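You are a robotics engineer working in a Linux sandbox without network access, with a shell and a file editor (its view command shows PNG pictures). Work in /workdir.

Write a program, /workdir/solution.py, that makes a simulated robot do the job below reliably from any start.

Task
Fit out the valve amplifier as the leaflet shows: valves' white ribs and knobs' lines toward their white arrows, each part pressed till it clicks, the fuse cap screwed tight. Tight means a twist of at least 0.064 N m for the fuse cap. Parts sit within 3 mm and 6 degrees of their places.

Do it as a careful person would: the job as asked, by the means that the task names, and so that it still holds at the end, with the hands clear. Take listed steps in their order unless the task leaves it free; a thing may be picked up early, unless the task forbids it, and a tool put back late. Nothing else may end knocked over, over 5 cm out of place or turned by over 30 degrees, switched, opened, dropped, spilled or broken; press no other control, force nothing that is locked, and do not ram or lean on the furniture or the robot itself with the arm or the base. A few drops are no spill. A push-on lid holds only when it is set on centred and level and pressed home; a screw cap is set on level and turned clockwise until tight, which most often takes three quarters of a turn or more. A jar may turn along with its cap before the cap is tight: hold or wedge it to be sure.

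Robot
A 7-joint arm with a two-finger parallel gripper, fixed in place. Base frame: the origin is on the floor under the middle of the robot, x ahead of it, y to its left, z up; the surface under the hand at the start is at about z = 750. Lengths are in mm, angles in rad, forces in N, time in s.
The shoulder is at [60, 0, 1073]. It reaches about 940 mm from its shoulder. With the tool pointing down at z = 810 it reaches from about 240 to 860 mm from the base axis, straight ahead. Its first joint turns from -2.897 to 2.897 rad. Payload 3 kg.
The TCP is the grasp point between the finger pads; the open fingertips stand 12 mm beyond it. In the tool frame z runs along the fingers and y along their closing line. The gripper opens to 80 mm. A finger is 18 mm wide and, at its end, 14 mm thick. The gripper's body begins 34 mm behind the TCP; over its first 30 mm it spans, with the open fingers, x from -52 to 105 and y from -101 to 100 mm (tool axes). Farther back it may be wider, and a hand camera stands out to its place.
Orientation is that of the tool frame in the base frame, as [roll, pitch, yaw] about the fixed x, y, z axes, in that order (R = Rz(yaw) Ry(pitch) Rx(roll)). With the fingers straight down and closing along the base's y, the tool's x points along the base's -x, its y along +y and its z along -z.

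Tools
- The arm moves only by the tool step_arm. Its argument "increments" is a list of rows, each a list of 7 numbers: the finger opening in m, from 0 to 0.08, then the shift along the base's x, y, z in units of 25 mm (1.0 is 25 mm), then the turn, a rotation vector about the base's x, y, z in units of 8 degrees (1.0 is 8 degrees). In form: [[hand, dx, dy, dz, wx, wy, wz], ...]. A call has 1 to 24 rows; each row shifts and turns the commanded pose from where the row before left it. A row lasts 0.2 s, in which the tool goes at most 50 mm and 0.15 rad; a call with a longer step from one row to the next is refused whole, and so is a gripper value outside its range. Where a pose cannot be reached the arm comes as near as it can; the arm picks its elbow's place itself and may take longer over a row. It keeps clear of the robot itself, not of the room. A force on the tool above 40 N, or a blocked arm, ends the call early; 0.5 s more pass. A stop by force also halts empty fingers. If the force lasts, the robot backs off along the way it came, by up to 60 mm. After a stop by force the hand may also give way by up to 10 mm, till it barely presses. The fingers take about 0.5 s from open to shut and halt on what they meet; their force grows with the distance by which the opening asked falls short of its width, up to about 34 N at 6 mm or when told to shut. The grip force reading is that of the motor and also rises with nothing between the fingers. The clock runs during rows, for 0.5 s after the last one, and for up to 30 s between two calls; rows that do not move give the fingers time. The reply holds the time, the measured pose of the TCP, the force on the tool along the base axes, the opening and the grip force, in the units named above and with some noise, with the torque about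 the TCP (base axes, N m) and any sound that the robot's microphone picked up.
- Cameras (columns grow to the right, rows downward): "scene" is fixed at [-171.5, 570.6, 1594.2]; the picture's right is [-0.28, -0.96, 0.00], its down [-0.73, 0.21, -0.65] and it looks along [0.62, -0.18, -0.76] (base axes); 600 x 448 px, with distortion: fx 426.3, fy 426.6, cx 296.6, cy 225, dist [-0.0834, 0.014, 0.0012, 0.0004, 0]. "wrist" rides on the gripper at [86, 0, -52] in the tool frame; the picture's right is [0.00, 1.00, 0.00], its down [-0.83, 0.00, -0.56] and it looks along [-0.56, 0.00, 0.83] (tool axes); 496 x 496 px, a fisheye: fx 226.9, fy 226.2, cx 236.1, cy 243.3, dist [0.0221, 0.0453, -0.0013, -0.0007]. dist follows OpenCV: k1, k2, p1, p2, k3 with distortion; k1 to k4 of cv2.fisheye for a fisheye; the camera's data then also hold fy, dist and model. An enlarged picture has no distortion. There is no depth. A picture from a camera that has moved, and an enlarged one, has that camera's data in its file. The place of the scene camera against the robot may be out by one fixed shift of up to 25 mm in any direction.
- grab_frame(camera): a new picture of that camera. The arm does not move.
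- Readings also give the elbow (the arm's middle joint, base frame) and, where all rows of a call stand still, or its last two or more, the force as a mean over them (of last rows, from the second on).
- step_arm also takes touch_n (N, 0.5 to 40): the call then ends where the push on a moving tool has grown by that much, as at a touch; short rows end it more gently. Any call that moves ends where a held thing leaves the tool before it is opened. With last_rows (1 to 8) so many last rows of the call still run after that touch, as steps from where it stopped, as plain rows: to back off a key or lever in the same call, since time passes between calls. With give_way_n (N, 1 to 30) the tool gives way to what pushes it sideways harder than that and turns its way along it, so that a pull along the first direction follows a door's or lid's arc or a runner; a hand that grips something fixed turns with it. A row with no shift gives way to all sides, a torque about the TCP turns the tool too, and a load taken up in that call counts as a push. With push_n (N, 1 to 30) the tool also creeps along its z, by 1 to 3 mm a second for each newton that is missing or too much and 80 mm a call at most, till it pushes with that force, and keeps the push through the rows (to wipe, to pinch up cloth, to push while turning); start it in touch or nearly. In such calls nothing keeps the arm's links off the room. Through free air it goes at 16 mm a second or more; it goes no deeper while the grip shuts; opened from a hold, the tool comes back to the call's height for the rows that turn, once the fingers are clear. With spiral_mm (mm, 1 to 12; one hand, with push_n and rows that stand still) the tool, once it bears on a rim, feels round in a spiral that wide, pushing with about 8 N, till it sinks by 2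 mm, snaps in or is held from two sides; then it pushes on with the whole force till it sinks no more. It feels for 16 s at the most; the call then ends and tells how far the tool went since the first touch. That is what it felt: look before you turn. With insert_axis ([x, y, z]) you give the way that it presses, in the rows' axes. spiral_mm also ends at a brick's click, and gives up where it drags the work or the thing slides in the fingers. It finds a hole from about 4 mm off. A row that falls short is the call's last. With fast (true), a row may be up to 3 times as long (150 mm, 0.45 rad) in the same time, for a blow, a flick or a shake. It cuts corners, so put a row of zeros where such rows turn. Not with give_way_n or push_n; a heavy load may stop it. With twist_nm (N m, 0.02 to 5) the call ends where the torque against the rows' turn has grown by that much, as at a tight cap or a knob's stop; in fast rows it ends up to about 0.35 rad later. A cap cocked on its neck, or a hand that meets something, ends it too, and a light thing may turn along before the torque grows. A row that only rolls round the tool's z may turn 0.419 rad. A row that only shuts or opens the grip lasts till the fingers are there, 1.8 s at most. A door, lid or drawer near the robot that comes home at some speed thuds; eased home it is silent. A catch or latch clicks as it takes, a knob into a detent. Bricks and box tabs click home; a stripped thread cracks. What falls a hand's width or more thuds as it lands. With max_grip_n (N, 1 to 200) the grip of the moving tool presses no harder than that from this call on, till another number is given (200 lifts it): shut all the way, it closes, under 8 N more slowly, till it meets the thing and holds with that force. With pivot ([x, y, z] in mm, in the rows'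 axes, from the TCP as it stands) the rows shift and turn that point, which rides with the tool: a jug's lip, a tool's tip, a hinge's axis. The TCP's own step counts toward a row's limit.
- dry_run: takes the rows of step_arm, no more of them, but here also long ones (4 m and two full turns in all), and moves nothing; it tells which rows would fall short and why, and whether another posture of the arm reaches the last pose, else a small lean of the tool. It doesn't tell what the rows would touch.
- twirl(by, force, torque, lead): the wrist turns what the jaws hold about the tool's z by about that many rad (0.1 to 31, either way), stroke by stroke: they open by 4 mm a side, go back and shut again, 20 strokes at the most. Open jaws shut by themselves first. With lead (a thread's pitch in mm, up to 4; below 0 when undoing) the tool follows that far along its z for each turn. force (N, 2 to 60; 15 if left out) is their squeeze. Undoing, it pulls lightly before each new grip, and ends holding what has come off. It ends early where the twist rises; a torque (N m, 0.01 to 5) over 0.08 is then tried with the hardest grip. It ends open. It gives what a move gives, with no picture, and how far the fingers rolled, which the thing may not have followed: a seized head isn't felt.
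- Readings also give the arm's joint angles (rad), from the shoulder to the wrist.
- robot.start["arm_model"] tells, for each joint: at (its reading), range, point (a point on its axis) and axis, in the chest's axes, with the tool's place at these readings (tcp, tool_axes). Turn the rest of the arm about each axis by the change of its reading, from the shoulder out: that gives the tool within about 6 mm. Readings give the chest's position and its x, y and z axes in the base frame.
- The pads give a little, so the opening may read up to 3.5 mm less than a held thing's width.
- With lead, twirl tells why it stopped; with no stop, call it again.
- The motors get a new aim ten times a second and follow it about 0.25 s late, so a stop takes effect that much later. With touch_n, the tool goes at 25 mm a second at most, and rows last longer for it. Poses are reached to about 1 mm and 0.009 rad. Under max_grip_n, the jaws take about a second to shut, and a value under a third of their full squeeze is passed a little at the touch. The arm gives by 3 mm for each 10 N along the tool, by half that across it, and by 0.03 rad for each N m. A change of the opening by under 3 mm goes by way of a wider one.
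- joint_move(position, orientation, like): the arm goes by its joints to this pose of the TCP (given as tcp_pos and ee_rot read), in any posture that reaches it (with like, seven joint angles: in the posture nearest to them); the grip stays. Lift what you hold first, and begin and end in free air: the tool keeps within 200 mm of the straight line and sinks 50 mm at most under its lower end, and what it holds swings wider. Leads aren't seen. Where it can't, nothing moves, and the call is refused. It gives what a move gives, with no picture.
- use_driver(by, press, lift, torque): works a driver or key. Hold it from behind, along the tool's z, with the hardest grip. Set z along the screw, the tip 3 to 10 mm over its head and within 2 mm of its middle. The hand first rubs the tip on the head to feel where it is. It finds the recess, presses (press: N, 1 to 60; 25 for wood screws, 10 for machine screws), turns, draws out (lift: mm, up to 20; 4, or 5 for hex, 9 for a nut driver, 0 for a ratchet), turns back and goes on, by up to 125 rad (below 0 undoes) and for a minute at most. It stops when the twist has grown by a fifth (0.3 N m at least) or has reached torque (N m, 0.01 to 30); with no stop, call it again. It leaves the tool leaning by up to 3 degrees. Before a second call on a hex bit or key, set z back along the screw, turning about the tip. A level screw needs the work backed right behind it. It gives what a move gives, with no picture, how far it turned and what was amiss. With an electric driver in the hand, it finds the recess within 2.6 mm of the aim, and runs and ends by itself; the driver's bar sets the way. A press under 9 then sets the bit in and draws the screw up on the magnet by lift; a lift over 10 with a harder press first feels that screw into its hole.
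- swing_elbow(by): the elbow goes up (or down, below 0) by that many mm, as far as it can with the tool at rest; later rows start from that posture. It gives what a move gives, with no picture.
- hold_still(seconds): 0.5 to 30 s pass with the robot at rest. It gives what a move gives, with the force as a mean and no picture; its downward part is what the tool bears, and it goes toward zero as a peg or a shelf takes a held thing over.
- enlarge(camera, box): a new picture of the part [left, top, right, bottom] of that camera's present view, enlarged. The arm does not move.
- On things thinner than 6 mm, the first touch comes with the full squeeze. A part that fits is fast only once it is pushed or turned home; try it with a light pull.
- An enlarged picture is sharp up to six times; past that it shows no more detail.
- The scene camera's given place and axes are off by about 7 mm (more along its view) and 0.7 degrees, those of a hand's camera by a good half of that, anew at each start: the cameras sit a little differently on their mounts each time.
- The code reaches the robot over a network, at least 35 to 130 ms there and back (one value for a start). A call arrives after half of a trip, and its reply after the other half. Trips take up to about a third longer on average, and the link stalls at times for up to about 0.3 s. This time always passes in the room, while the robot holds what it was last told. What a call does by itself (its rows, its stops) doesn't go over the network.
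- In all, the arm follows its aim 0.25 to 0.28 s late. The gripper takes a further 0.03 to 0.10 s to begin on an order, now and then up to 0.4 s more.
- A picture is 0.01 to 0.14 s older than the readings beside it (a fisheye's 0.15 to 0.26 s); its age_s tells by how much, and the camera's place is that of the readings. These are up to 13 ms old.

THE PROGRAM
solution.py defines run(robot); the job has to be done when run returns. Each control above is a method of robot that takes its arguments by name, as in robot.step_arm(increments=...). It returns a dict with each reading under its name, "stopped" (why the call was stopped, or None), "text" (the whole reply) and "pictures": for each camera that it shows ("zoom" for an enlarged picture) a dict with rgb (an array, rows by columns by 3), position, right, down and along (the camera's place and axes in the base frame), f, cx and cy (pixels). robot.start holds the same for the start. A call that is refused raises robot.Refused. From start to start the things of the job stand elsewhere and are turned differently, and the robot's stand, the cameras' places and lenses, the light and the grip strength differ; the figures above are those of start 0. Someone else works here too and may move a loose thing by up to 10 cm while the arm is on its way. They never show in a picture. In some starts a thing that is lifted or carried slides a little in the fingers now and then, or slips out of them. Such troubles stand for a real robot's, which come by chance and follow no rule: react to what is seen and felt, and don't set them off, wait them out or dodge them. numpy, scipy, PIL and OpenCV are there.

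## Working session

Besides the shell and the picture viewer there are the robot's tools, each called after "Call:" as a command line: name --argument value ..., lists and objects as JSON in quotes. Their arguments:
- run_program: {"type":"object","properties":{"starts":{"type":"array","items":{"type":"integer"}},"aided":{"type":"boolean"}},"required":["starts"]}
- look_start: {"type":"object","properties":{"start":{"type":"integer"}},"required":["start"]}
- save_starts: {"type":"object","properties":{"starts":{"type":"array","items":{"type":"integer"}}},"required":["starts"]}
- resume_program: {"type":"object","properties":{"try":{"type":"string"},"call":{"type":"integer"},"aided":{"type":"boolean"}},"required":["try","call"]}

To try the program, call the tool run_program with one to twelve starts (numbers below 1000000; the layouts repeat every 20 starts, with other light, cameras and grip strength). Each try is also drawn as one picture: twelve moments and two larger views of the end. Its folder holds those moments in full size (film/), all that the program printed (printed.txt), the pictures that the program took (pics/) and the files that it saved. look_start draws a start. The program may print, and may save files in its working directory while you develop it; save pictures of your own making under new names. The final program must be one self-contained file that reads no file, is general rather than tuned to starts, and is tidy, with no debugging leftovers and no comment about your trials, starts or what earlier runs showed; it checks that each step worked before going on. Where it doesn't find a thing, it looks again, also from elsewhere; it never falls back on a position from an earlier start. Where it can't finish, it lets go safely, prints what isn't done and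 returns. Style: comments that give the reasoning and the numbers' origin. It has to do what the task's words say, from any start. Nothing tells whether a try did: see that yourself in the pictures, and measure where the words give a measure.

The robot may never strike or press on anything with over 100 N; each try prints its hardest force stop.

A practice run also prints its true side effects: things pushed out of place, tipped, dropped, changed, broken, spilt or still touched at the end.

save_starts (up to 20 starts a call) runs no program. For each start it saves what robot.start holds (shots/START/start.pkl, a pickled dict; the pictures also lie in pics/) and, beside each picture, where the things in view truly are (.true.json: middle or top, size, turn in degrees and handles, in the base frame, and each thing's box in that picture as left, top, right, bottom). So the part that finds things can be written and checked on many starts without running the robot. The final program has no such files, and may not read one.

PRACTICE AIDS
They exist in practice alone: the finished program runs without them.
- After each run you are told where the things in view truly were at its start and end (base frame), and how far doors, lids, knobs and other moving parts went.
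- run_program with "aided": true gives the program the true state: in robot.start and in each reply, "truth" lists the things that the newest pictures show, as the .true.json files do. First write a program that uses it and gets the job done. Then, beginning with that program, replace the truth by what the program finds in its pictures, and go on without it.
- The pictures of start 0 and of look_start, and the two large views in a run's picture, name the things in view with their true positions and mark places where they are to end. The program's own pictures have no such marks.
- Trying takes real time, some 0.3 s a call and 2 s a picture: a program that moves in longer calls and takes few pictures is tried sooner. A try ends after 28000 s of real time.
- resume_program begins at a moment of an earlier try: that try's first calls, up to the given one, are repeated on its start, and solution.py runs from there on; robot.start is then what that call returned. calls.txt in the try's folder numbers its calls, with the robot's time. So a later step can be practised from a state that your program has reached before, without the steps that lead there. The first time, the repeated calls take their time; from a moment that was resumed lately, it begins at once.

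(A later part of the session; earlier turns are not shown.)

```bash
cd /workdir && ls && wc -l src/* && cat build.sh && cat src/h_tumbled.py
```

```text
__pycache__
ba1.py
base.py
build.sh
c1.py
c2.py
c3.py
c4.py
c5.py
cases.pkl
col.py
d1.py
d2.py
dev.py
ds.py
e1.py
f1.py
f10.py
f11.py
f12.py
f13.py
f2.py
f3.py
f4.py
f5.py
f6.py
f7.py
f8.py
f8_0.pkl
f8_1.pkl
f9.py
fall.py
final_v1.py
final_v2.py
g1.py
g2.py
g3.py
g4.py
g5.py
g6.py
g7.py
h1.py
idx.pkl
idx2.pkl
idx3.pkl
idx4.pkl
idx5.pkl
idx6.pkl
j1.py
j2.py
j3.py
j4.py
j5.py
j6.py
j7.py
k1.py
k2.py
k3.py
l1.py
lib.py
lie.pkl
m1.py
meas1.py
meas2.py
meas3.py
meas4.py
mkres.py
mont.py
n1.py
pics
r1.py
r2.pkl
r2.py
r3.py
runs
s1.py
s2.py
s3.py
sh.sh
shots
solution.py
src
src_bak1
src_bak2
src_bak3
start0
sub.py
t1.py
t2.py
t3.py
t4.py
t5.py
t6.py
v1.py
white.pkl
xbase.py
y1.py
y2.py
y3.py
y4.py
y5.py
y6.py
   119 src/a_head.py
   133 src/b_view.py
   125 src/c_arm.py
   141 src/d_chassis.py
    71 src/e_leaflet.py
   129 src/f_kinds.py
   131 src/g_plan.py
   243 src/h_sight.py
   190 src/h_tumbled.py
   270 src/i_bench.py
   362 src/j_job.py
    31 src/z_dev.py
    90 src/zz_aided.py
    45 src/zz_drop.py
    67 src/zz_fault.py
    63 src/zz_lose.py
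    26 src/zz_pivot.py
    37 src/zz_rescue.py
    23 src/zz_stock.py
    27 src/zz_survey.py
    47 src/zz_watch.py
  2370 total
#!/bin/bash
# build.sh [tail]: without a tail, the final program
cd /workdir; cat src/[a-y]_*.py > solution.py
if [ -n "$1" ]; then cat src/z_dev.py src/zz_$1.py >> solution.py; fi
python3 -m py_compile solution.py && wc -l solution.py


# ---------------------------------------------------------------- a valve that has fallen over

# The valves' tray, measured in pictures: a square board with five holes. Its frame lies on the
# table under its middle.
TRAY_HALF, TRAY_TOP = 95.0, 20.0
TRAY_HOLES = np.array([(0, -64), (0, 0), (-64, 64), (0, 64), (64, 64)])

BASE = 23.0    # the middle of a valve's base
# Lit from above instead of by the table, the bases have these tints, and the anode is grey.
LYING_TINTS = {PREAMP: (-1.2, 0.0, 0.06), OUTPUT: (-0.95, 0.36, -0.31), RECTIFIER: (-1.4, 0.95, -0.08)}
ANODE_TINT = (-1.05, 0.05, 0.0)


def draw_tray(points):
    board = np.abs(points[..., :2]).max(-1)
    holes = np.linalg.norm(points[..., None, :2] - TRAY_HOLES, axis=-1).min(-1)
    return (board < TRAY_HALF) & (holes > 10.5), (np.abs(board - TRAY_HALF) < 6) | (holes < 18)


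def find_tray(view, spot, yaw):
    """Score and frame of the tray near a spot on the table, turned up to 30 degrees from yaw."""
    span = np.arange(-200.0, 200, 1.5)
    points = spot + grid(span, span, TRAY_TOP)
    score, pixel, yaw = turned_match(view.sample(points, lightness(view.rgb)), view.shows(points), draw_tray,
                                     yaw + np.arange(-30, 31, 1.5), 1.5)
    return score, Frame(points[pixel] - TRAY_TOP * UP, yaw)


def lying(kind, base, angle, slope=0.0):
    """A valve with its base at that point and its top toward angle; its frame's x points down."""
    turn = Rotation.from_euler("ZY", [angle, 90 - slope], degrees=True).as_matrix()
    return Part(kind, base - BASE * turn[:, 2], turn)


def lying_valves(view, kind, spot, half, white):
    """Level valves that may lie within half of spot and about as high, the likeliest first.

    The picture is turned to every direction and searched for the colours of base and anode,
    the four side lines and the stripes of the pins. A valve rates 0.5 to 0.9, and so does
    some clutter.
    """
    span, found = np.arange(-half - 30.0, half + 30.0), []
    glass = [(h, np.interp(h, *np.transpose(kind.outline))) for h in np.arange(42, kind.height - 14, 12)]
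    colour = np.array(LYING_TINTS[kind])

    def at(image, height, side=0.0):
        """For each place of the base, what the image holds at that point of the valve."""
        return np.roll(image, (-round(side), round(BASE - height)), (0, 1))

    for angle in range(0, 360, 8):
        points = Frame(spot, angle).world(grid(span, span))
        top = view.sample(points)
        tints, lengthwise = tint(cv2.medianBlur(top, 5), white), -edge_map(top, 1.0)[..., 0]
        base = cv2.blur(tints, (9, 15)) - colour
        anode = at(cv2.blur(tints, (int(kind.height) - 60, 7)), kind.height / 2 + 13) - ANODE_TINT
        miss = np.maximum(np.abs(base) / ([0.6, 0.1, 0.1] + colour[1] * np.array([0, 0.15, 0.1])),
                          np.abs(anode) / [0.6, 0.12, 0.12]).max(-1)
        lines = ndimage.maximum_filter1d(cv2.blur(lengthwise, (15, 1)), 5, axis=0)
        sides = np.mean([np.mean([at(lines, height, sign * radius) for height, radius in line], 0)
                         for line in ([(BASE, 15)], glass) for sign in (-1, 1)], 0)
        rate = sides + 0.5 * at(cv2.blur(lengthwise, (9, 19)), 8) - 0.2 * miss ** 2
        peaks = (rate == ndimage.maximum_filter(rate, 15)) & (rate > 0.45) & (np.hypot(span, span[:, None]) < half)
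        found += [(value, lying(kind, point, angle)) for value, point in zip(rate[peaks], points[peaks])]
    parts = []
    for _, part in sorted(found, key=lambda item: -item[0]):
        apart = all(np.linalg.norm(part.middle - other.middle) > 25 for other in parts)
        if apart and view.shows(np.array([part.foot, part.top])).all():
            parts.append(part)
    return parts


def fit_lying(above, aside, guess):
    """Score and place of a fallen valve; the view from above gives all but its height and slope."""
    kind, base = guess.kind, guess.at(BASE * UP)
    shape = replace(kind, rims=(*kind.rims[:2], *kind.outline[5:-2], *kind.rims[2:]))    # with the glass's bulge
    sight = unit(base - above.centre)
    side, none = unit(np.cross(sight, guess.turn[:, 2])), np.zeros(3)
    across = np.block([[side, none], [np.cross(side, sight), none], [none, 1.5 * sight]])
    beyond = np.block([[sight, none], [none, side]])
    fits = []
    for slope in range(-30, 31, 10):     # it may lean on the tray or the chassis
        part = lying(shape, base, bearing(guess.turn[:, 2]), slope)
        for view, freedoms, reach in ((above, across, 3), (aside, beyond[:1], 45),
                                      (above, across, 2), (aside, beyond, 4)):
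            _, part = fit_part(view, part, freedoms, reach)
        fits.append((np.mean([fit_part(view, part, across, 0)[0] for view in (above, aside)]), part))
    score, part = max(fits, key=lambda fit: fit[0])
    axis = part.turn[:, 2]
    return score, lying(kind, part.at(BASE * UP), bearing(axis), np.degrees(np.arcsin(axis[2])))


# The angle between a valve's axis and the fingers, as the tilt that the hand would have with
# the valve upright. A lying valve and a standing one both leave room for 45 degrees; the other
# grasps need less room, but can only lay it down elsewhere.
SLANTED = (45, 40, 50)
ANY_TILT = (90, -90, 75, -75, 105, -105, 60, -60, 120, -120, 135, -135)


@dataclass
class Move:
    """A way to move a lying valve: as it lies once gripped, the grasp, its opening and the last pose."""
    valve: Part
    grasp: np.ndarray
    opening: float
    last: np.ndarray

    @property
    def over(self):
        """The pose from which the fingers come down on the valve."""
        return shifted(self.grasp, -35 * self.valve.turn[:, 0])


def side_grasp(valve, tilt, height, over):
    """The pose with the TCP that far over the lying valve's axis; the camera is toward its foot for a tilt above 0."""
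    return pose_from(valve.at([-over, 0, height]), valve.turn @ axes([0, 0, 0, 180 * (tilt < 0), tilt, 0]))


def opening_for(kind, height, skew=0.0):
    """An opening that leaves the 18 mm wide pads 4.5 mm on each side of a lying valve."""
    girth = 2 * np.interp(height + np.arange(-12, 13), *np.transpose(kind.outline)).max()
    return (girth + 18 * abs(np.sin(np.radians(skew)))) / np.cos(np.radians(skew)) + 9


def best_move(part, tilts, heights, skews, points, onward):
    """Cost and move of the best grasp of a lying valve; onward(held) gives cost and pose of putting it down.

    The hand may lean round the valve's axis (twist), and it may come down askew, since the
    fingers square the valve up as they shut. With the TCP 5 over the axis, their corners stay 3 off the ground.
    """
    options = [(0.3 * abs(twist) + 2.0 * rank + (over - 5) + abs(skew), twist, tilt, height, over, skew)
               for twist, (rank, tilt), height, over, skew
               in product(range(-30, 31, 10), enumerate(tilts), heights, (5, 9), skews)]
    near, own = points[np.linalg.norm(points - part.middle, axis=1) < 300], round_points(part.kind.outline)
    best = (np.inf, None)
    for cost, twist, tilt, height, over, skew in sorted(options):
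        if cost >= best[0]:
            break
        valve = part.moved(rotation=twist * part.turn[:, 2]).moved(rotation=skew * UP)
        valve = valve.moved(part.at(height * UP) - valve.at(height * UP))
        move = Move(valve, side_grasp(valve, tilt, height, over), opening_for(part.kind, height, skew), None)
        around = np.vstack([near, part.at(own[np.abs(own[:, 2] - height) > 35])])
        cost += rating(move.grasp, around, move.opening)
        if cost < best[0] and clearance([move.over], near, move.opening) > TIGHT:
            more, move.last = onward(valve.in_tool(move.grasp))
            best = min(best, (cost + more, move), key=lambda b: b[0])
    return best


def beds_on(tray, kind, standing, points):
    """Places on the tray, the nearest to its middle first, where a valve can lie for a slanted grasp."""
    offsets = (0, -32, 32, -60, 60)
    for u, v in sorted(product(offsets, offsets), key=np.linalg.norm):
        for angle in range(0, 360, 20):
            middle = tray.world([u, v, TRAY_TOP + kind.radius - 1])
            bed = lying(kind, middle - (kind.height / 2 - BASE) * toward(angle), angle)
            borne = tray.local(bed.at([[0, 0, BASE], [0, 0, 0.7 * kind.height]]))
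            grasp = side_grasp(bed, SLANTED[0], kind.grips[-1], 9)
            if (np.abs(borne[:, :2]).max() < TRAY_HALF - 15 and rating(grasp, points, kind.width + SPARE) == 0
                    and clearance([grasp], standing, kind.width + SPARE, bed.in_tool(grasp)) > 12):
                yield bed


def plan_standing_up(part, tray, standing, heading):
    """A move that stands a lying valve in a free hole, or else lays it where the next move can
    do that. None if there is no room; standing holds the points of all else."""
    kind = part.kind
    holes = [tray.world([*hole, kind.stands]) for hole in TRAY_HOLES]
    holes = [hole for hole in holes if np.linalg.norm(standing - hole - 30 * UP, axis=1).min() > kind.radius + 6]
    table = np.r_[part.middle[:2], tray.origin[2]] + grid(*[np.arange(-160, 161, 7.0)] * 2).reshape(-1, 3)
    points = np.vstack([standing, table, tray.world(block_points([-TRAY_HALF] * 2, [TRAY_HALF] * 2, 0, TRAY_TOP))])
    beds = list(islice(beds_on(tray, kind, standing, points), 12))

    def cheapest(options):
        return min(options, key=lambda option: option[0], default=(np.inf, None))

    def to_hole(held):
        return cheapest(best_placing(held, hole, None, points, heading) for hole in holes)

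    def to_bed(held):
        poses = [held.pose_to_put(bed.foot, bed.turn) for bed in beds]
        return cheapest((rating(pose, points, 2 * kind.radius + SPARE) + rank, pose) for rank, pose in enumerate(poses))

    cost, move = best_move(part, SLANTED, kind.grips, [0], points, to_hole)
    if cost > 30:    # a detour is worth as much as a tight fit
        heights = (BASE, 45, kind.height - 25, kind.height - 12)
        other, detour = best_move(part, ANY_TILT, heights, (0, 20, -20, 40, -40), points, to_bed)
        move = move if cost < other + 30 else detour
    return move
```

```bash
cd /workdir && cat src/j_job.py
```

```text
# ---------------------------------------------------------------- the job

ATTEMPTS = 6    # at each part


class Job(Bench):
    """Takes the parts one by one, fits them and checks each."""

    def __init__(self, robot):
        super().__init__(robot)
        self.taken = None     # the last part picked up, as it stood
        self.balked = []      # the headings at which the hand met something on its way down to this part
        self.misled = False   # a part seemed to be on its seat but could not be taken from there

    def seat(self, kind, place):
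        """Where the foot of a part of this kind belongs, and its turn (None: any)."""
        return self.chassis.world([*place[:2], kind.sits]), None if kind.mark is None else self.chassis.yaw + kind.mark

    # ---- taking a part

    def plan(self, part, place):
        """Cost and pose of the best grasp that leaves room for the hand at the seat too."""
        foot, yaw = self.seat(part.kind, place)
        points = self.obstacles(without=part)
        # The camera should face a valve's rib, and look along a knob's line.
        heading = self.heading if yaw is None else bearing(part.turn[:, 0]) - part.kind.mark + 90
        return best_grasp(part, points, heading,
                          lambda held: best_placing(held, foot, yaw, points, self.heading)[0], self.balked)

    def locate(self, kind, place, turn):
        """The loose part of this kind that is best to get at, freshly seen."""
        if not self.loose:
            self.take_stock()
        for _ in range(8):
            self.survey(MORE_LOOKS, until=kind)
            parts = [part for part in self.loose if part.kind is kind]
            if not parts and kind in VALVES:
                return self.stand_up(kind)
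            if not parts:
                break
            part = self.confirm(min(parts, key=lambda part: self.plan(part, place)[0]), turn)
            if part:
                return part
        raise Trouble(f"no {kind.name} is to be seen")

    def hover(self, part, place):
        """Bring the open fingers 16 mm over the part. Returns the grasp."""
        arm, kind = self.arm, part.kind
        _, grasp = self.plan(part, place)
        if grasp is None:
            self.loose = []     # a stale note may be what is in the way
            raise Trouble(f"the hand has no room to take the {kind.name}")
        over = np.r_[grasp[:2], part.top[2] + 28, grasp[3:]]
        arm.jaws = kind.width + SPARE
        if np.abs(over - arm.aim).max() > 13:
            self.travel(over)
        return grasp

    def pick(self, part, place):
        arm, kind = self.arm, part.kind
        self.hover(part, place)
        view = arm.zoom(part.box(8))
        rate, seen = match(view, part, self.white, reach=3)
        if rate < 0.2:     # from here a part rates 0.25 to 0.6, and its empty place near 0
            raise Trouble(f"the {kind.name} is no longer where it was")
        seen = with_mark(view, seen) or self.find_mark(seen)
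        grasp = self.hover(seen, place)
        arm.unstick()
        over = np.r_[grasp[:2], seen.top[2] + 20, grasp[3:]]
        if arm.move(over, grasp, step=10, rest=1, touch_n=5):
            self.go(over, step=10, rest=1)
            self.balked.append(grasp[3])
            self.loose = []     # something is not where it was noted
            raise Trouble(f"the hand meets something on its way down to the {kind.name}")
        arm.grip(0, kind.squeeze)
        if abs(arm.opening - kind.width) > 3.5:
            closed = arm.opening
            arm.grip(kind.width + SPARE)
            raise Trouble(f"the fingers closed to {closed:.0f} mm on the {kind.name}")
        self.loose = [other for other in self.loose if not other.overlaps(seen)]
        if kind is FUSE and not self.stands:
            self.stands.append(seen.at(round_points(FUSE_STAND)))
        self.taken, self.held = seen, seen.in_tool(arm.pose)
        self.held.foot[1] = 0.0     # the fingers centre it
        self.go(shifted(arm.aim, 25 * UP), step=9, rest=2)

    # ---- fitting it

    def look_in_hand(self):
        """Follow the held part if it has slid in the fingers."""
        pose = self.arm.pose
        part = self.held.in_room(pose)
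        self.held = as_held(self.arm.zoom(part.box(10)), part, axes(pose)).in_tool(pose)

    def home(self, place):
        """The pose in which the held part is home."""
        kind = self.held.kind
        _, pose = best_placing(self.held, *self.seat(kind, place), self.obstacles(), self.heading)
        if pose is None:
            self.put_back()
            raise Trouble(f"the hand has no room to fit the {kind.name}")
        return pose

    def lower(self, goal):
        """Lower the held part to goal, and feel for the opening if it stands on a rim."""
        arm, last = self.arm, np.inf
        while arm.move(goal, step=4, rest=1, touch_n=5):
            if arm.pose[2] > last - 1:     # stopped twice at one height
                arm.follow([], rest=2, push_n=9, spiral_mm=4, insert_axis=[0, 0, -1])
                break
            last = arm.pose[2]
        self.check_hold()

    def insert(self, place):
        """Bring the held part to its seat and into it, short of the click. Returns its home pose."""
        arm, kind = self.arm, self.held.kind
        self.travel(shifted(self.home(place), (kind.entry + 16) * UP))
        self.follow_chassis(place)
        self.look_in_hand()
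        goal = self.home(place)
        above = shifted(goal, (kind.entry + 2.5) * UP)
        arm.unstick()
        self.go(above, step=10, rest=1, touch_n=8)
        arm.trim(above, self.held.foot)
        arm.sounds = ""
        # Parts click within the last 3 mm. A touch stop draws the tool back, which would undo that.
        self.lower(shifted(goal, 3.5 * UP))
        gap = arm.pose[2] - goal[2]
        if gap > min(kind.entry - 4, 12) and not arm.clicked:
            raise Trouble(f"the {kind.name} stops {gap:.0f} mm above its seat")
        goal[2] += max(gap - 5.5, 0)      # it may have slid down in the fingers
        return goal

    def push(self, goal, force):
        """Push the held part down to goal and on with about that force."""
        arm = self.arm
        self.go(np.r_[arm.aim[:2], goal[2] - arm.GIVE * force, arm.aim[3:]], step=4, rest=3)
        missing = force - arm.force[2]
        if missing > 0.35 * force:
            self.go(shifted(arm.aim, -arm.GIVE * missing * UP), step=4, rest=3)

    def press(self, goal):
        """Press the held part home; the clicks come at about 10 N."""
        for force in (15, 24):
            self.push(goal, force)
            if self.arm.clicked:
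                return
        raise Trouble(f"the {self.held.kind.name} does not click")

    def screw(self, goal):
        """Screw the held cap tight, in strokes as long as the hand has room for."""
        arm = self.arm
        self.push(goal, 4)
        middle, first = np.r_[self.chassis.world([*HOLDER, 0])[:2], arm.pose[2] - 1], arm.aim[3]
        headings, points = first + np.arange(-150, 151, 5.0), self.obstacles()
        runs, _ = ndimage.label([heading == first or rating(np.r_[middle - 3 * UP, heading, 0, 0], points,
                                                            CAP.width + SPARE) < 15 for heading in headings])
        room = headings[runs == runs[headings == first]]
        low, high = room[0], min(room[-1], room[0] + 150)
        turned, stops = 0.0, 0
        for _ in range(40):
            start = arm.pose[3]
            # A light push starts the thread. 0.16 N m is 2.5 times the twist asked for and stands
            # clear of the 0.05 that side forces add to the reading.
            stopped = arm.move(np.r_[arm.aim[:3], low, arm.aim[4:]], step=10, turn=20, rest=2, twist_nm=0.16,
                               **({"push_n": 4} if turned < 120 else {}))
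            self.check_hold()
            turned += start - arm.pose[3]
            stops = stops + 1 if stopped else 0
            if stops == 3 and turned > 270:
                return
            if stops == 3:
                self.go(np.r_[arm.aim[:3], high, arm.aim[4:]], turn=20, rest=1)
                raise Trouble(f"the fuse cap jams after {turned:.0f} degrees")
            if arm.pose[3] < low + 30:
                back = np.r_[middle - min(turned / 360, 3.0) * UP, high, 0, 0]    # 3 turns of 1 mm
                arm.grip(CAP.width + SPARE)
                self.go(np.r_[back[:3], arm.aim[3:]], back, turn=20, rest=1)
                arm.trim(back, within=1.0)
                arm.grip(0, 28)
        raise Trouble("the fuse cap does not get tight")

    def let_go(self):
        """Open the fingers and rise until their tips are 12 mm over the part."""
        arm, part = self.arm, self.held.in_room(self.arm.pose)
        if arm.force[2] > 5:
            # Ease off first, or the hand would spring down; 3 N stay, so as never to pull.
            arm.move(shifted(arm.aim, arm.GIVE * (arm.force[2] - 3) * UP), step=5, rest=2)
        arm.grip(max(part.kind.width, arm.opening) + SPARE)
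        self.held = None
        self.go(np.r_[arm.aim[:2], max(part.top[2] + 24, arm.aim[2] + 15), arm.aim[3:]], step=20, rest=2)

    def dab_for_hole(self, pose):
        """Try the held valve's pins round pose till they go in; dragging them would turn it in the fingers."""
        arm = self.arm
        # A hole leaves them 1 mm of play, and a grasp errs most along the heading. They are 12 long.
        offsets = product(np.arange(-6, 6.1, 1.5), np.arange(-3, 3.1, 1.5))
        for ahead, aside in sorted(offsets, key=lambda offset: np.hypot(offset[0], 2 * offset[1])):
            spot = shifted(pose, spin(pose[3]) @ [ahead, aside, 0])
            self.go(np.r_[arm.aim[:2], spot[2] + 18, arm.aim[3:]], shifted(spot, 18 * UP), step=10, rest=1)
            arm.move(shifted(spot, 5 * UP), step=4, rest=1, touch_n=4)
            if arm.pose[2] < pose[2] + 8.5:
                return
        raise Trouble(f"the {self.held.kind.name} does not go into its hole")

    def set_down(self, pose):
        """Put the held part down with the tool at this pose, and note it if it stands."""
        arm, part = self.arm, self.held.in_room(pose)
        self.travel(shifted(pose, 22 * UP))
        arm.trim(shifted(pose, 22 * UP), self.held.foot)
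        if part.upright and part.kind in VALVES and part.foot[2] < self.chassis.origin[2] + TRAY_TOP:
            self.dab_for_hole(pose)
        arm.move(np.r_[arm.aim[:2], pose[2:]], step=4, rest=1, touch_n=4)
        self.let_go()
        if part.upright:
            self.loose.append(part)

    def put_back(self):
        self.set_down(self.held.pose_to_put(self.taken.foot, self.taken.turn))

    # ---- standing up a valve that has slipped out and fallen over

    def take_across(self, move):
        arm, kind = self.arm, move.valve.kind
        arm.jaws, high = move.opening, shifted(move.over, 70 * UP)
        self.travel(high)
        # It may lie among things that nobody looked for, so the hand feels its way down.
        met = arm.move(move.over, step=10, rest=1, touch_n=4)
        if not met:
            arm.trim(move.over, within=1.0)
            met = arm.move(move.grasp, step=6, rest=1, touch_n=4)
        if not met:
            arm.grip(0, kind.squeeze)
        if met or not 22 < arm.opening < move.opening - 3:    # its thinnest glass reads 25
            arm.grip(move.opening)
            self.go(np.r_[move.over[:2], max(move.over[2], arm.aim[2]), move.over[3:]], high, step=10, rest=1)
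            raise Trouble(f"the fingers do not get round the lying {kind.name}")
        self.taken, self.held = move.valve, move.valve.in_tool(arm.pose)
        self.held.foot[1] = 0.0
        self.go(move.over, step=9, rest=2)

    def make_room(self, valve):
        """Stand the nearest shield on the table in front of the chassis."""
        gaps = {part: np.linalg.norm((part.foot - valve.middle)[:2]) for part in self.loose if part.kind is SHIELD}
        spots = [spot for spot in self.chassis.world([[u, -130, 0] for u in (-20, -90, 50)])
                 if all(np.linalg.norm((spot - other.middle)[:2]) > 60 for other in self.loose)
                 and np.linalg.norm((spot - valve.middle)[:2]) > 140]
        if not spots or min(gaps.values(), default=np.inf) > 140:    # the hand is 200 wide
            raise Trouble(f"the {valve.kind.name} lies where the hand has no room to take it")
        self.pick(min(gaps, key=gaps.get), SOCKETS[3])
        _, pose = best_placing(self.held, spots[0], None, self.obstacles(), self.heading)
        if pose is None:
            raise Trouble("there is no room to set a shield aside")
        self.set_down(pose)

    def stand_up(self, kind):
        """Find a lying valve of this kind and stand it in the tray. Returns it as it stands."""
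        tray, valve = self.see_tray(), self.find_lying(kind)
        for _ in range(5):     # up to two shields, a detour and the standing up, and one to spare
            move = plan_standing_up(valve, tray, self.obstacles(), self.heading)
            if move is None:
                self.make_room(valve)
                continue
            self.take_across(move)
            # Make up for where the fingers really closed.
            goal = move.valve.in_tool(move.grasp).in_room(move.last)
            self.set_down(self.held.pose_to_put(goal.foot, goal.turn))
            if goal.upright:
                self.loose[-1] = self.find_mark(goal)
                return self.loose[-1]
            valve = self.measure_lying(goal) or self.find_lying(kind)
        raise Trouble(f"the {kind.name} could not be stood up")

    # ---- checking, and trying again

    def on_seat(self, kind, place):
        """Yields the part as it is seen on this seat: from where the hand is, then from three sides."""
        foot, yaw = self.seat(kind, place)
        part = Part(kind, foot, spin(yaw or 0.0), kind.sinks)
        for turn in (None, 0, 35, -35):
            if turn is None or self.look_from(part.middle, 200, turn, 40):
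                seen = as_seated(self.arm.zoom(part.box(14)), part)
                if seen:
                    yield seen

    def check_seat(self, kind, place):
        """See that the part sits right. One view may mislead, so a fault has to show in most of them."""
        foot, yaw = self.seat(kind, place)
        errors, fault = [], "is not to be seen on its seat"
        for part in self.on_seat(kind, place):
            # The cap sinks by 3.7 mm as it is screwed on.
            errors.append([part.foot[2] - foot[2] + (3.7 if kind is CAP else 0.0),
                           0.0 if yaw is None else wrap(bearing(part.turn[:, 0]) - yaw)])
            rise, turn = np.median(errors, 0)
            if rise > 4.0:    # pictures tell the height to about 2 mm; the click or the twist told the rest
                fault = f"stands {rise:.0f} mm too high"
            elif abs(turn) > 4.5:    # 6 are allowed; lines read to 0.5 and ribs to 1.3
                fault = f"points {abs(turn):.0f} degrees off its arrow"
            else:
                return
        raise Trouble(f"the {kind.name} {fault}")

    def attempt(self, kind, place, number):
        """One attempt at a step; it takes up whatever state the one before has left."""
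        arm = self.arm
        if self.held:
            self.go(shifted(arm.aim, 20 * UP), step=5, rest=1)    # gently out of the seat
            # A new grasp may mend what a new look did not; a part taken for a rescue can't be fitted here.
            if number % 2 == 0 or self.held.kind is not kind or not self.taken.upright:
                self.put_back()
        if not self.held:
            if number:
                self.go(shifted(arm.aim, 20 * UP), rest=1)
            # A part that was let go or lost may be on its seat, and must come off that first.
            astray = next(self.on_seat(kind, place), None) if self.taken and not self.misled else None
            self.misled = astray is not None
            self.pick(astray or self.locate(kind, place, (0, 0, 35, -35)[number % 4]), place)
            self.misled = False
        goal = self.insert(place)
        if kind is CAP:
            self.screw(goal)
        elif kind is not FUSE:    # it has no catch: it drops the last 3 mm, and the cap holds it
            self.press(goal)
        self.let_go()
        self.check_seat(kind, place)

    def fit(self, kind, place):
        self.taken, self.balked = None, []
        for number in range(ATTEMPTS):
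            try:
                self.attempt(kind, place, number)
            except (Trouble, self.arm.robot.Refused) as trouble:
                print(f"{kind.name}, attempt {number + 1}: {trouble}")
            else:
                self.fitted.append(Part(kind, np.r_[place[:2], kind.sits], spin(kind.mark or 0.0)))
                return
        raise Trouble(f"the {kind.name} could not be fitted")

    def work(self):
        self.find_bearings()
        for kind, place in STEPS:
            self.fit(kind, place)

    def withdraw(self):
        """Leave the work with an empty hand, well above it."""
        if self.held:
            self.put_back()
        aim = self.arm.aim
        self.go(np.r_[aim[:2], max(aim[2], TABLE_Z + 260), aim[3:]], rest=1)


def run(robot):
    job = Job(robot)
    for work in (job.work, job.withdraw):
        try:
            work()
        except Exception as trouble:    # whatever it was, the hand must still let go and get clear
            print(f"Stopped: {trouble}")
    left = [kind.name for kind in job.wanted]
    print("Not fitted: " + ", ".join(left) if left else "All parts are fitted, and the fuse cap is tight.")
```

```bash
cd /workdir && cat src/i_bench.py src/c_arm.py
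```

```text
# ---------------------------------------------------------------- knowing the bench

# Where to look for parts, as (u, v, height) in the chassis frame, turn and slant of the view.
# The first looks go to the two sides of the chassis, where there is room to lay parts out.
# The rest go all round.
FIRST_LOOKS = [((-290, -110, 10), 0, 18), ((310, -35, 60), 0, 25)]
MORE_LOOKS = [(spot, turn, slant) for turn, slant in ((0, 20), (40, 30), (-40, 30))
              for spot in ((-290, -110, 10), (310, -35, 60), (0, -200, 10), (-290, 90, 10), (290, -220, 10))]
# Where a dropped valve may lie, and its height there: beside the chassis, in front, on the deck, behind.
FALL_SPOTS = [(310, -35, 28), (110, -150, 18), (60, -10, 72), (300, 130, 18), (400, -130, 18),
              (60, 160, 18), (-120, -150, 18), (-100, -10, 72), (-290, -110, 20)]
TALLEST = RECTIFIER.stands + RECTIFIER.height


class Bench:
    """What is known about the things on the table, and the looks that find it out."""

    def __init__(self, robot):
        self.arm = Arm(robot)
        self.chassis = self.leaflet = None
        self.white = None     # how the white sockets look in this light
        self.loose = []       # parts seen on the table
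        self.fitted = []      # parts on the chassis, in its frame
        self.stands = []      # points of the fuse's stand, once the fuse is out of it
        self.held = None      # the part in the fingers, in tool axes

    @property
    def heading(self):
        """The heading at which the camera is in front of the chassis and looks at it."""
        return self.chassis.yaw + 90

    @property
    def wanted(self):
        """The kinds of the parts that are still to be fitted."""
        return [kind for kind, _ in STEPS[len(self.fitted):]]

    def fixtures(self):
        """Points of all that stays where it is."""
        own = [chassis_points(), *[part.at(round_points(part.kind.outline)) for part in self.fitted]]
        return np.vstack([self.chassis.world(np.vstack(own)), self.leaflet.world(leaflet_points())])

    def obstacles(self, without=None):
        rest = [part for part in self.loose if not (without and part.overlaps(without))]
        return np.vstack([self.fixtures(), *self.stands, *[part.at(round_points(part.kind.outline)) for part in rest]])

    # ---- moving about

    def check_hold(self):
        if self.held and self.arm.opening < 0.7 * self.held.kind.width:
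            name, self.held = self.held.kind.name, None
            raise Trouble(f"the {name} has left the fingers")

    def go(self, *goals, **how):
        """A move that should meet nothing."""
        why = self.arm.move(*goals, **how)
        self.check_hold()
        if why:
            raise Trouble(f"a move was {why}")

    def travel(self, goal):
        """Go to goal above everything known, and above any part that may have been overlooked."""
        arm = self.arm
        hanging = max(12.0, np.linalg.norm(self.held.foot) if self.held else 0.0)
        floor = self.chassis.origin[2] + TALLEST + 12 + hanging
        self.go(*route(arm.aim, goal, floor, self.obstacles(), max(arm.jaws, arm.opening), self.held,
                       -toward(self.heading)), rest=1)
        arm.settle()
        self.check_hold()

    def soar(self, goal):
        """Go to goal while nothing is known yet, no lower than the leaflet's top allows."""
        start = self.arm.aim
        height = max(start[2], goal[2], TABLE_Z + 330)
        self.go(np.r_[start[:2], height, start[3:]], np.r_[goal[:2], height, goal[3:]], goal, rest=2)

    def look_from(self, point, distance, turn, slant, tilt=0.0):
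        """Bring the camera there (see looking_at); False if the hand has no reach or room for it."""
        for lean in (tilt, tilt + 12):     # leaning gains reach; the line of sight stays the same
            pose = looking_at(point, distance, self.heading + turn, lean, slant + lean - tilt)
            if in_reach(pose) and clearance([pose], self.obstacles(), self.arm.jaws) > 20:
                self.travel(pose)
                return True
        return False

    # ---- getting one's bearings

    def outlooks(self):
        """Pairs of pictures in which to search for the chassis: those of the start, then from all round."""
        arm, start = self.arm, self.arm.robot.start
        yield View(start["pictures"]["wrist"], start), View(start["pictures"]["scene"])
        for angle in (0, 50, 100, -50, -100):
            self.soar(pose_at(380 * toward(angle) + (TABLE_Z + 400) * UP, angle))
            yield arm.picture(), arm.picture("scene")

    def find_bearings(self):
        """Find the chassis and the leaflet, and calibrate the hand camera."""
        for views in self.outlooks():
            _, rough = max((spot_chassis(view) for view in views), key=lambda found: found[0])
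            over = None if rough is None else pose_at(rough.world([0, -60, 330]), rough.yaw + 90)
            if over is None or not in_reach(over):
                continue
            for pose in (over, shifted(over, 50 * UP - 70 * toward(over[3]))):
                self.soar(pose)
                overview = self.arm.picture()
                sockets, self.chassis = find_sockets(overview, rough)
                sheet, self.leaflet = find_leaflet([overview], self.chassis)
                # True matches score about 0.7 and 0.5.
                if sockets > 0.5 and sheet > 0.3 and self.calibrate():
                    overview.remount(self.arm.mount)
                    _, self.leaflet = find_leaflet([overview], self.chassis, self.leaflet)
                    return
        raise Trouble("the amplifier and its leaflet are not to be seen")

    def calibrate(self):
        """Fit the chassis and the camera's mount to the pin holes, seen from five sides.

        The mount is off by some 4 mm and 0.4 degrees, and the parts need about 1 mm.
        """
        arm, sightings = self.arm, []
        row = SOCKETS[[0, -1]] + [[-25, 0, 0], [25, 0, 0]]
        for distance, turn, slant, tilt in ((280, 0, 25, 0), (220, 75, 30, 0), (210, 10, 34, 15),
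                                            (230, -10, 20, -15), (220, -75, 30, 0)):
            if self.look_from(self.chassis.world(SOCKETS[2]), distance, turn, slant, tilt):
                view = arm.zoom(self.chassis.world(row))
                holes = pin_holes(view, self.chassis, SOCKETS, 12)
                if len(holes) >= 16:
                    sightings.append((view, holes))
                    self.chassis, _, _ = fit_chassis(sightings[:1], self.chassis, arm.mount, PLACE_ONLY)
        if len(sightings) < 4:
            return False
        chassis, mount, miss = fit_chassis(sightings, self.chassis, arm.mount, WITH_HEIGHT)
        # The views tell the table's height only to 3 mm, so the given one stands unless it is plainly off.
        if abs(chassis.origin[2] - self.chassis.origin[2]) < 5:
            chassis, mount, miss = fit_chassis(sightings, self.chassis, arm.mount, WITH_MOUNT)
        if miss > 0.3:    # a sound fit misses by less than 0.1
            return False
        self.chassis, arm.mount = chassis, mount
        tops = chassis.world((SOCKETS[:, None] + 12.5 * toward(np.arange(0, 360, 10))).reshape(-1, 3))
        self.white = np.median(np.vstack([view.sample(tops[view.shows(tops)]) for view, _ in sightings]), 0)
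        return True

    def follow_chassis(self, place):
        """Check by the empty sockets near a place that the chassis has stayed put, and follow it if not."""
        near = SOCKETS[np.argsort(np.linalg.norm(SOCKETS[:, :2] - place[:2], axis=1))[:3]]
        view = self.arm.zoom(self.chassis.world(np.vstack([near + [20, 20, 0], near - [20, 20, 0]])))
        holes = pin_holes(view, self.chassis, SOCKETS, 12)
        if len(holes) >= 16:     # two sockets, for the turn
            seen, _, miss = fit_chassis([(view, holes)], self.chassis, self.arm.mount, PLACE_ONLY)
            spot = [*place[:2], SOCKET_TOP]
            # One view is good to 2.5 mm, the calibration to less than 1.
            if miss < 0.3 and np.linalg.norm(seen.world(spot) - self.chassis.world(spot)) > 3.0:
                self.chassis = seen

    # ---- finding parts

    def note_parts(self, spot, half):
        """Take a picture of the table within half of spot and note the parts in it. Returns both.

        A note that isn't confirmed stays: its part may just be hidden, and the hand must spare it.
        """
        view = self.arm.zoom(spot + corners([(-0.75 * half, -0.75 * half, 0), (0.75 * half, 0.75 * half, 0)]))
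        kinds = []
        for kind in dict.fromkeys(self.wanted):
            gaps = [np.linalg.norm((part.foot - spot)[:2]) for part in self.loose if part.kind is kind]
            # A kind that is all accounted for elsewhere could only give false hits here.
            if len(gaps) < self.wanted.count(kind) or min(gaps) < half + 100:
                kinds.append(kind)
        seen = find_parts(view, kinds, np.r_[spot[:2], self.chassis.origin[2]], half, self.white, self.fixtures())
        for index, part in enumerate(seen):
            before = [old for old in self.loose if old.kind is part.kind and old.overlaps(part)]
            # Until its mark has been read, take a part to stand as it will on the chassis.
            part.turn = before[0].turn if before else spin(self.chassis.yaw + (part.kind.mark or 0.0))
            seen[index] = with_mark(view, part) or part
            self.loose = [old for old in self.loose if old not in before] + [seen[index]]
        return seen

    def survey(self, looks, until=None):
        """Take these looks, or as many as it takes to see a part of the kind until."""
        for spot, turn, slant in looks:
            if any(part.kind is until for part in self.loose):
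                return
            if self.look_from(self.chassis.world(spot), 300, turn, slant):
                self.note_parts(self.chassis.world(spot), 150)

    def take_stock(self):
        """Note the loose parts. The tall ones hide one another, and the hand would meet one that
        was overlooked, so they are seen from two more sides, and from others while any is missing."""
        self.survey(FIRST_LOOKS)
        for number, (turn, slant) in enumerate(((45, 15), (-40, 15), (60, 28), (-60, 28), (90, 15))):
            tall = [part for part in self.loose if part.kind.height > TALL]
            missing = Counter(kind for kind in self.wanted if kind.height > TALL) - Counter(p.kind for p in tall)
            if not tall or (number > 1 and not missing):
                return
            spot = np.mean([part.middle for part in tall], 0) + 20 * toward(self.heading)   # they hide what is behind
            if self.look_from(spot, 260, turn, slant):
                self.note_parts(spot, 150)

    def confirm(self, part, turn):
        """Look at a noted part from nearer by. Returns it as seen now, or None if it is gone."""
        # Ribs and colours show from the side; the thin fuse's place shows best from above.
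        slants = (12, 30) if part.kind is FUSE else (30, 12)
        for side, slant in (*product([turn], slants), (turn + 40, 25), (turn - 40, 25)):
            if self.look_from(part.middle, 220, side, slant):
                seen = [new for new in self.note_parts(part.middle, 110) if new.kind is part.kind]
                again = next((new for new in seen if new.overlaps(part)), None)
                if again or len(seen) >= self.wanted.count(part.kind):    # or all of its kind are elsewhere
                    break
        else:
            again = None
        if part in self.loose:
            self.loose.remove(part)
        return again

    def find_mark(self, part):
        """The standing part with its mark read, from all round if need be."""
        for turn in (0, 120, -120, 60, -60, 150):
            if self.look_from(part.middle, 200, turn, 30):
                view = self.arm.zoom(part.box(10))
                rate, seen = match(view, part, self.white, reach=3)
                marked = with_mark(view, seen) if rate > 0.15 else None
                if marked:
                    return replace(part, turn=marked.turn)
        raise Trouble(f"the mark of the {part.kind.name} does not show")

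    # ---- finding a valve that has fallen over

    def look_down(self, spot, distance, half):
        """A picture of all within half of spot, from as nearly above as the arm reaches, or None."""
        if any(self.look_from(spot, distance, turn, slant) for slant in (8, 25) for turn in (0, -40, 40)):
            return self.arm.zoom(spot + corners([(-0.75 * half, -0.75 * half, 0), (0.75 * half, 0.75 * half, 0)]))
        return None

    def see_tray(self):
        for u, v, _ in FALL_SPOTS:
            spot = self.chassis.world([u, v, 0])
            view = self.look_down(spot, 320, 170)
            score, tray = find_tray(view, spot, self.chassis.yaw) if view else (0.0, None)
            if score > 0.38:    # it scores 0.42 when laden and 0.75 when bare, other things up to 0.33
                return tray
        raise Trouble("the valves' tray is not to be seen")

    def measure_lying(self, guess):
        """The valve that lies about there, measured from above and from its side, or None."""
        above = self.look_down(guess.middle, 220, 80)
        again = lying_valves(above, guess.kind, guess.middle, 70, self.white) if above else []
        if not again:
            return None
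        middle, square = again[0].middle, bearing(again[0].turn[:, 2]) + 90 - self.heading
        turns = [turn for off in (0, 35, -35) for turn in sorted(wrap(square + off + np.array([0, 180])), key=abs)]
        looks = (turn for turn in turns if self.look_from(middle, 230, turn, 30, 12))
        for _ in islice(looks, 3):    # something may stand in the line of sight
            score, part = fit_lying(above, self.arm.zoom(middle + corners([[-50] * 3, [50] * 3])), again[0])
            if score > 0.27:    # a valve scores 0.3 to 0.45, clutter up to 0.22
                return part
        return None

    def find_lying(self, kind):
        # The transformers and the leaflet's drawings look much like valves.
        tall = self.fixtures()
        tall = tall[tall[:, 2] > self.chassis.origin[2] + 100]
        for spot in self.chassis.world(FALL_SPOTS):
            view = self.look_down(spot, 300, 150)
            guesses = lying_valves(view, kind, spot, 150, self.white) if view else []
            for guess in [guess for guess in guesses if off_sight_line(view, guess.middle, tall).min() > 10][:2]:
                part = self.measure_lying(guess)
                if part:
                    return part
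        raise Trouble(f"no {kind.name} is to be seen")


# ---------------------------------------------------------------- the arm

class Arm:
    """Moves the tool by absolute poses and takes pictures with the hand camera."""

    # The arm gives 0.3 mm/N along the tool by its data; with the pads it measures about 0.5.
    GIVE = 0.5

    def __init__(self, robot):
        self.robot = robot
        self.reading = robot.start
        self.aim = self.pose            # the commanded pose, which rows are counted from
        self.jaws = min(robot.start["opening"], 80.0)
        self.mount = np.zeros(6)        # how the hand camera really sits, see View.remount
        self.sounds = ""

    @property
    def pose(self):
        return measured_pose(self.reading)

    @property
    def force(self):
        return np.array(self.reading.get("mean force", self.reading["contact_force"]), float)

    @property
    def opening(self):
        return self.reading["opening"]

    @property
    def clicked(self):
        """A part snaps as it clicks home, and pops if it comes out again."""
        return self.sounds.rfind("snap") > self.sounds.rfind("pop")

    def follow(self, poses, rest=0, **guards):
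        """One row for each pose, then rest rows at rest. Returns why it stopped, or None."""
        poses = list(poses)
        poses += [poses[-1] if poses else self.aim] * rest
        for first in range(0, len(poses), 24):
            start, rows = self.aim, []
            for pose in poses[first:first + 24]:
                turn = Rotation.from_matrix(axes(pose) @ axes(self.aim).T).as_rotvec(degrees=True)
                rows.append([self.jaws / 1000, *((pose - self.aim)[:3] / 25).tolist(), *(turn / 8).tolist()])
                self.aim = pose.copy()
            self.reading = self.robot.step_arm(increments=rows, **guards)
            self.sounds += " ".join(line for line in self.reading["text"].splitlines() if "heard" in line)
            why = self.reading["stopped"] or ("out of reach" if "out of reach" in self.reading["text"] else None)
            if why and "row's line" in why and np.allclose(start[3:], self.aim[3:]):
                # After a touch the commanded pose lies on the line, as far along as the tool got.
                along = unit((self.aim - start)[:3])
                self.aim = shifted(self.aim, along * ((self.pose - self.aim)[:3] @ along))
            elif why:
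                self.aim = self.pose
            elif "push_n" in guards:
                self.aim = shifted(self.pose, -self.GIVE * self.force[2] * UP)
            if why:
                return why
        return None

    def move(self, *goals, step=45.0, turn=8.4, rest=0, **guards):
        """Straight from goal to goal; the last row of each leg is halved to round it off less."""
        poses, last = [], self.aim
        for goal in goals:
            leg = between(last, goal, step, turn)
            if len(leg) > 1 and step > 20:
                leg.insert(-1, (leg[-2] + 2 * leg[-1]) / 3)
            poses, last = poses + leg, goal
        return self.follow(poses, rest, **guards)

    def settle(self):
        """Wait while the arm creeps on after a long move: a picture is 0.2 s older than its given place."""
        for _ in range(4):
            before = self.pose
            self.follow([], rest=1)
            change = np.abs(self.pose - before)
            if change[:3].max() < 0.35 and change[3:].max() < 0.12:    # three times the readings' noise
                break

    def unstick(self):
        """Let the next move make up for most of what the last one fell short by."""
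        self.aim = shifted(self.aim, 0.7 * (self.pose - self.aim)[:3])

    def trim(self, goal, point=np.zeros(3), within=0.6):
        """Bring a point (tool axes) over its place in the goal pose; joint friction leaves 1-2 mm."""
        for _ in range(3):
            error = self.pose[:3] + axes(self.pose) @ point - goal[:3] - axes(goal) @ point
            if np.linalg.norm(error[:2]) < within:
                break
            self.aim = shifted(goal, 0.7 * error)   # a full correction tends to overshoot
            self.move(goal, rest=1)

    def grip(self, opening, force=None):
        self.jaws = float(np.clip(opening, 0, 80))
        self.follow([], rest=2, **({"max_grip_n": force} if force else {}))

    def picture(self, camera="wrist"):
        picture = self.robot.grab_frame(camera=camera)["pictures"][camera]
        return View(picture, self.reading, self.mount) if camera == "wrist" else View(picture)

    def zoom(self, points):
        """An enlarged picture from the hand camera that takes in these points."""
        start = self.robot.start
        lens = View(start["pictures"]["wrist"], start, self.mount)
        # Carry the points back to the start pose, for which the camera's data are at hand.
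        in_tool = (np.reshape(points, (-1, 3)) - self.pose[:3]) @ axes(self.pose)
        pixels = lens.project(in_tool @ axes(lens.pose).T + lens.pose[:3])
        size = lens.rgb.shape[0] - 1
        half = np.clip(np.ptp(pixels, axis=0).max() / 2, size / 12, size * 0.3)   # sharp up to 6 times
        middle = np.clip((pixels.min(0) + pixels.max(0)) / 2, half, size - half)
        box = [int(v) for v in np.r_[middle - half, middle + half]]
        return View(self.robot.enlarge(camera="wrist", box=box)["pictures"]["zoom"], self.reading, self.mount)


CAMERA = np.array([86.0, 0.0, -52.0])   # the hand camera in tool axes


def looking_at(point, distance, heading, tilt=0.0, slant=34.0):
    """The pose whose camera sees the point from that distance, slant degrees off the tool's z.

    34 degrees is the middle of the picture.
    """
    pose = pose_at(point, heading, tilt)
    ray = np.array([-np.sin(np.radians(slant)), 0.0, np.cos(np.radians(slant))])
    return pose_at(point - axes(pose) @ (CAMERA + distance * ray), heading, tilt)
```

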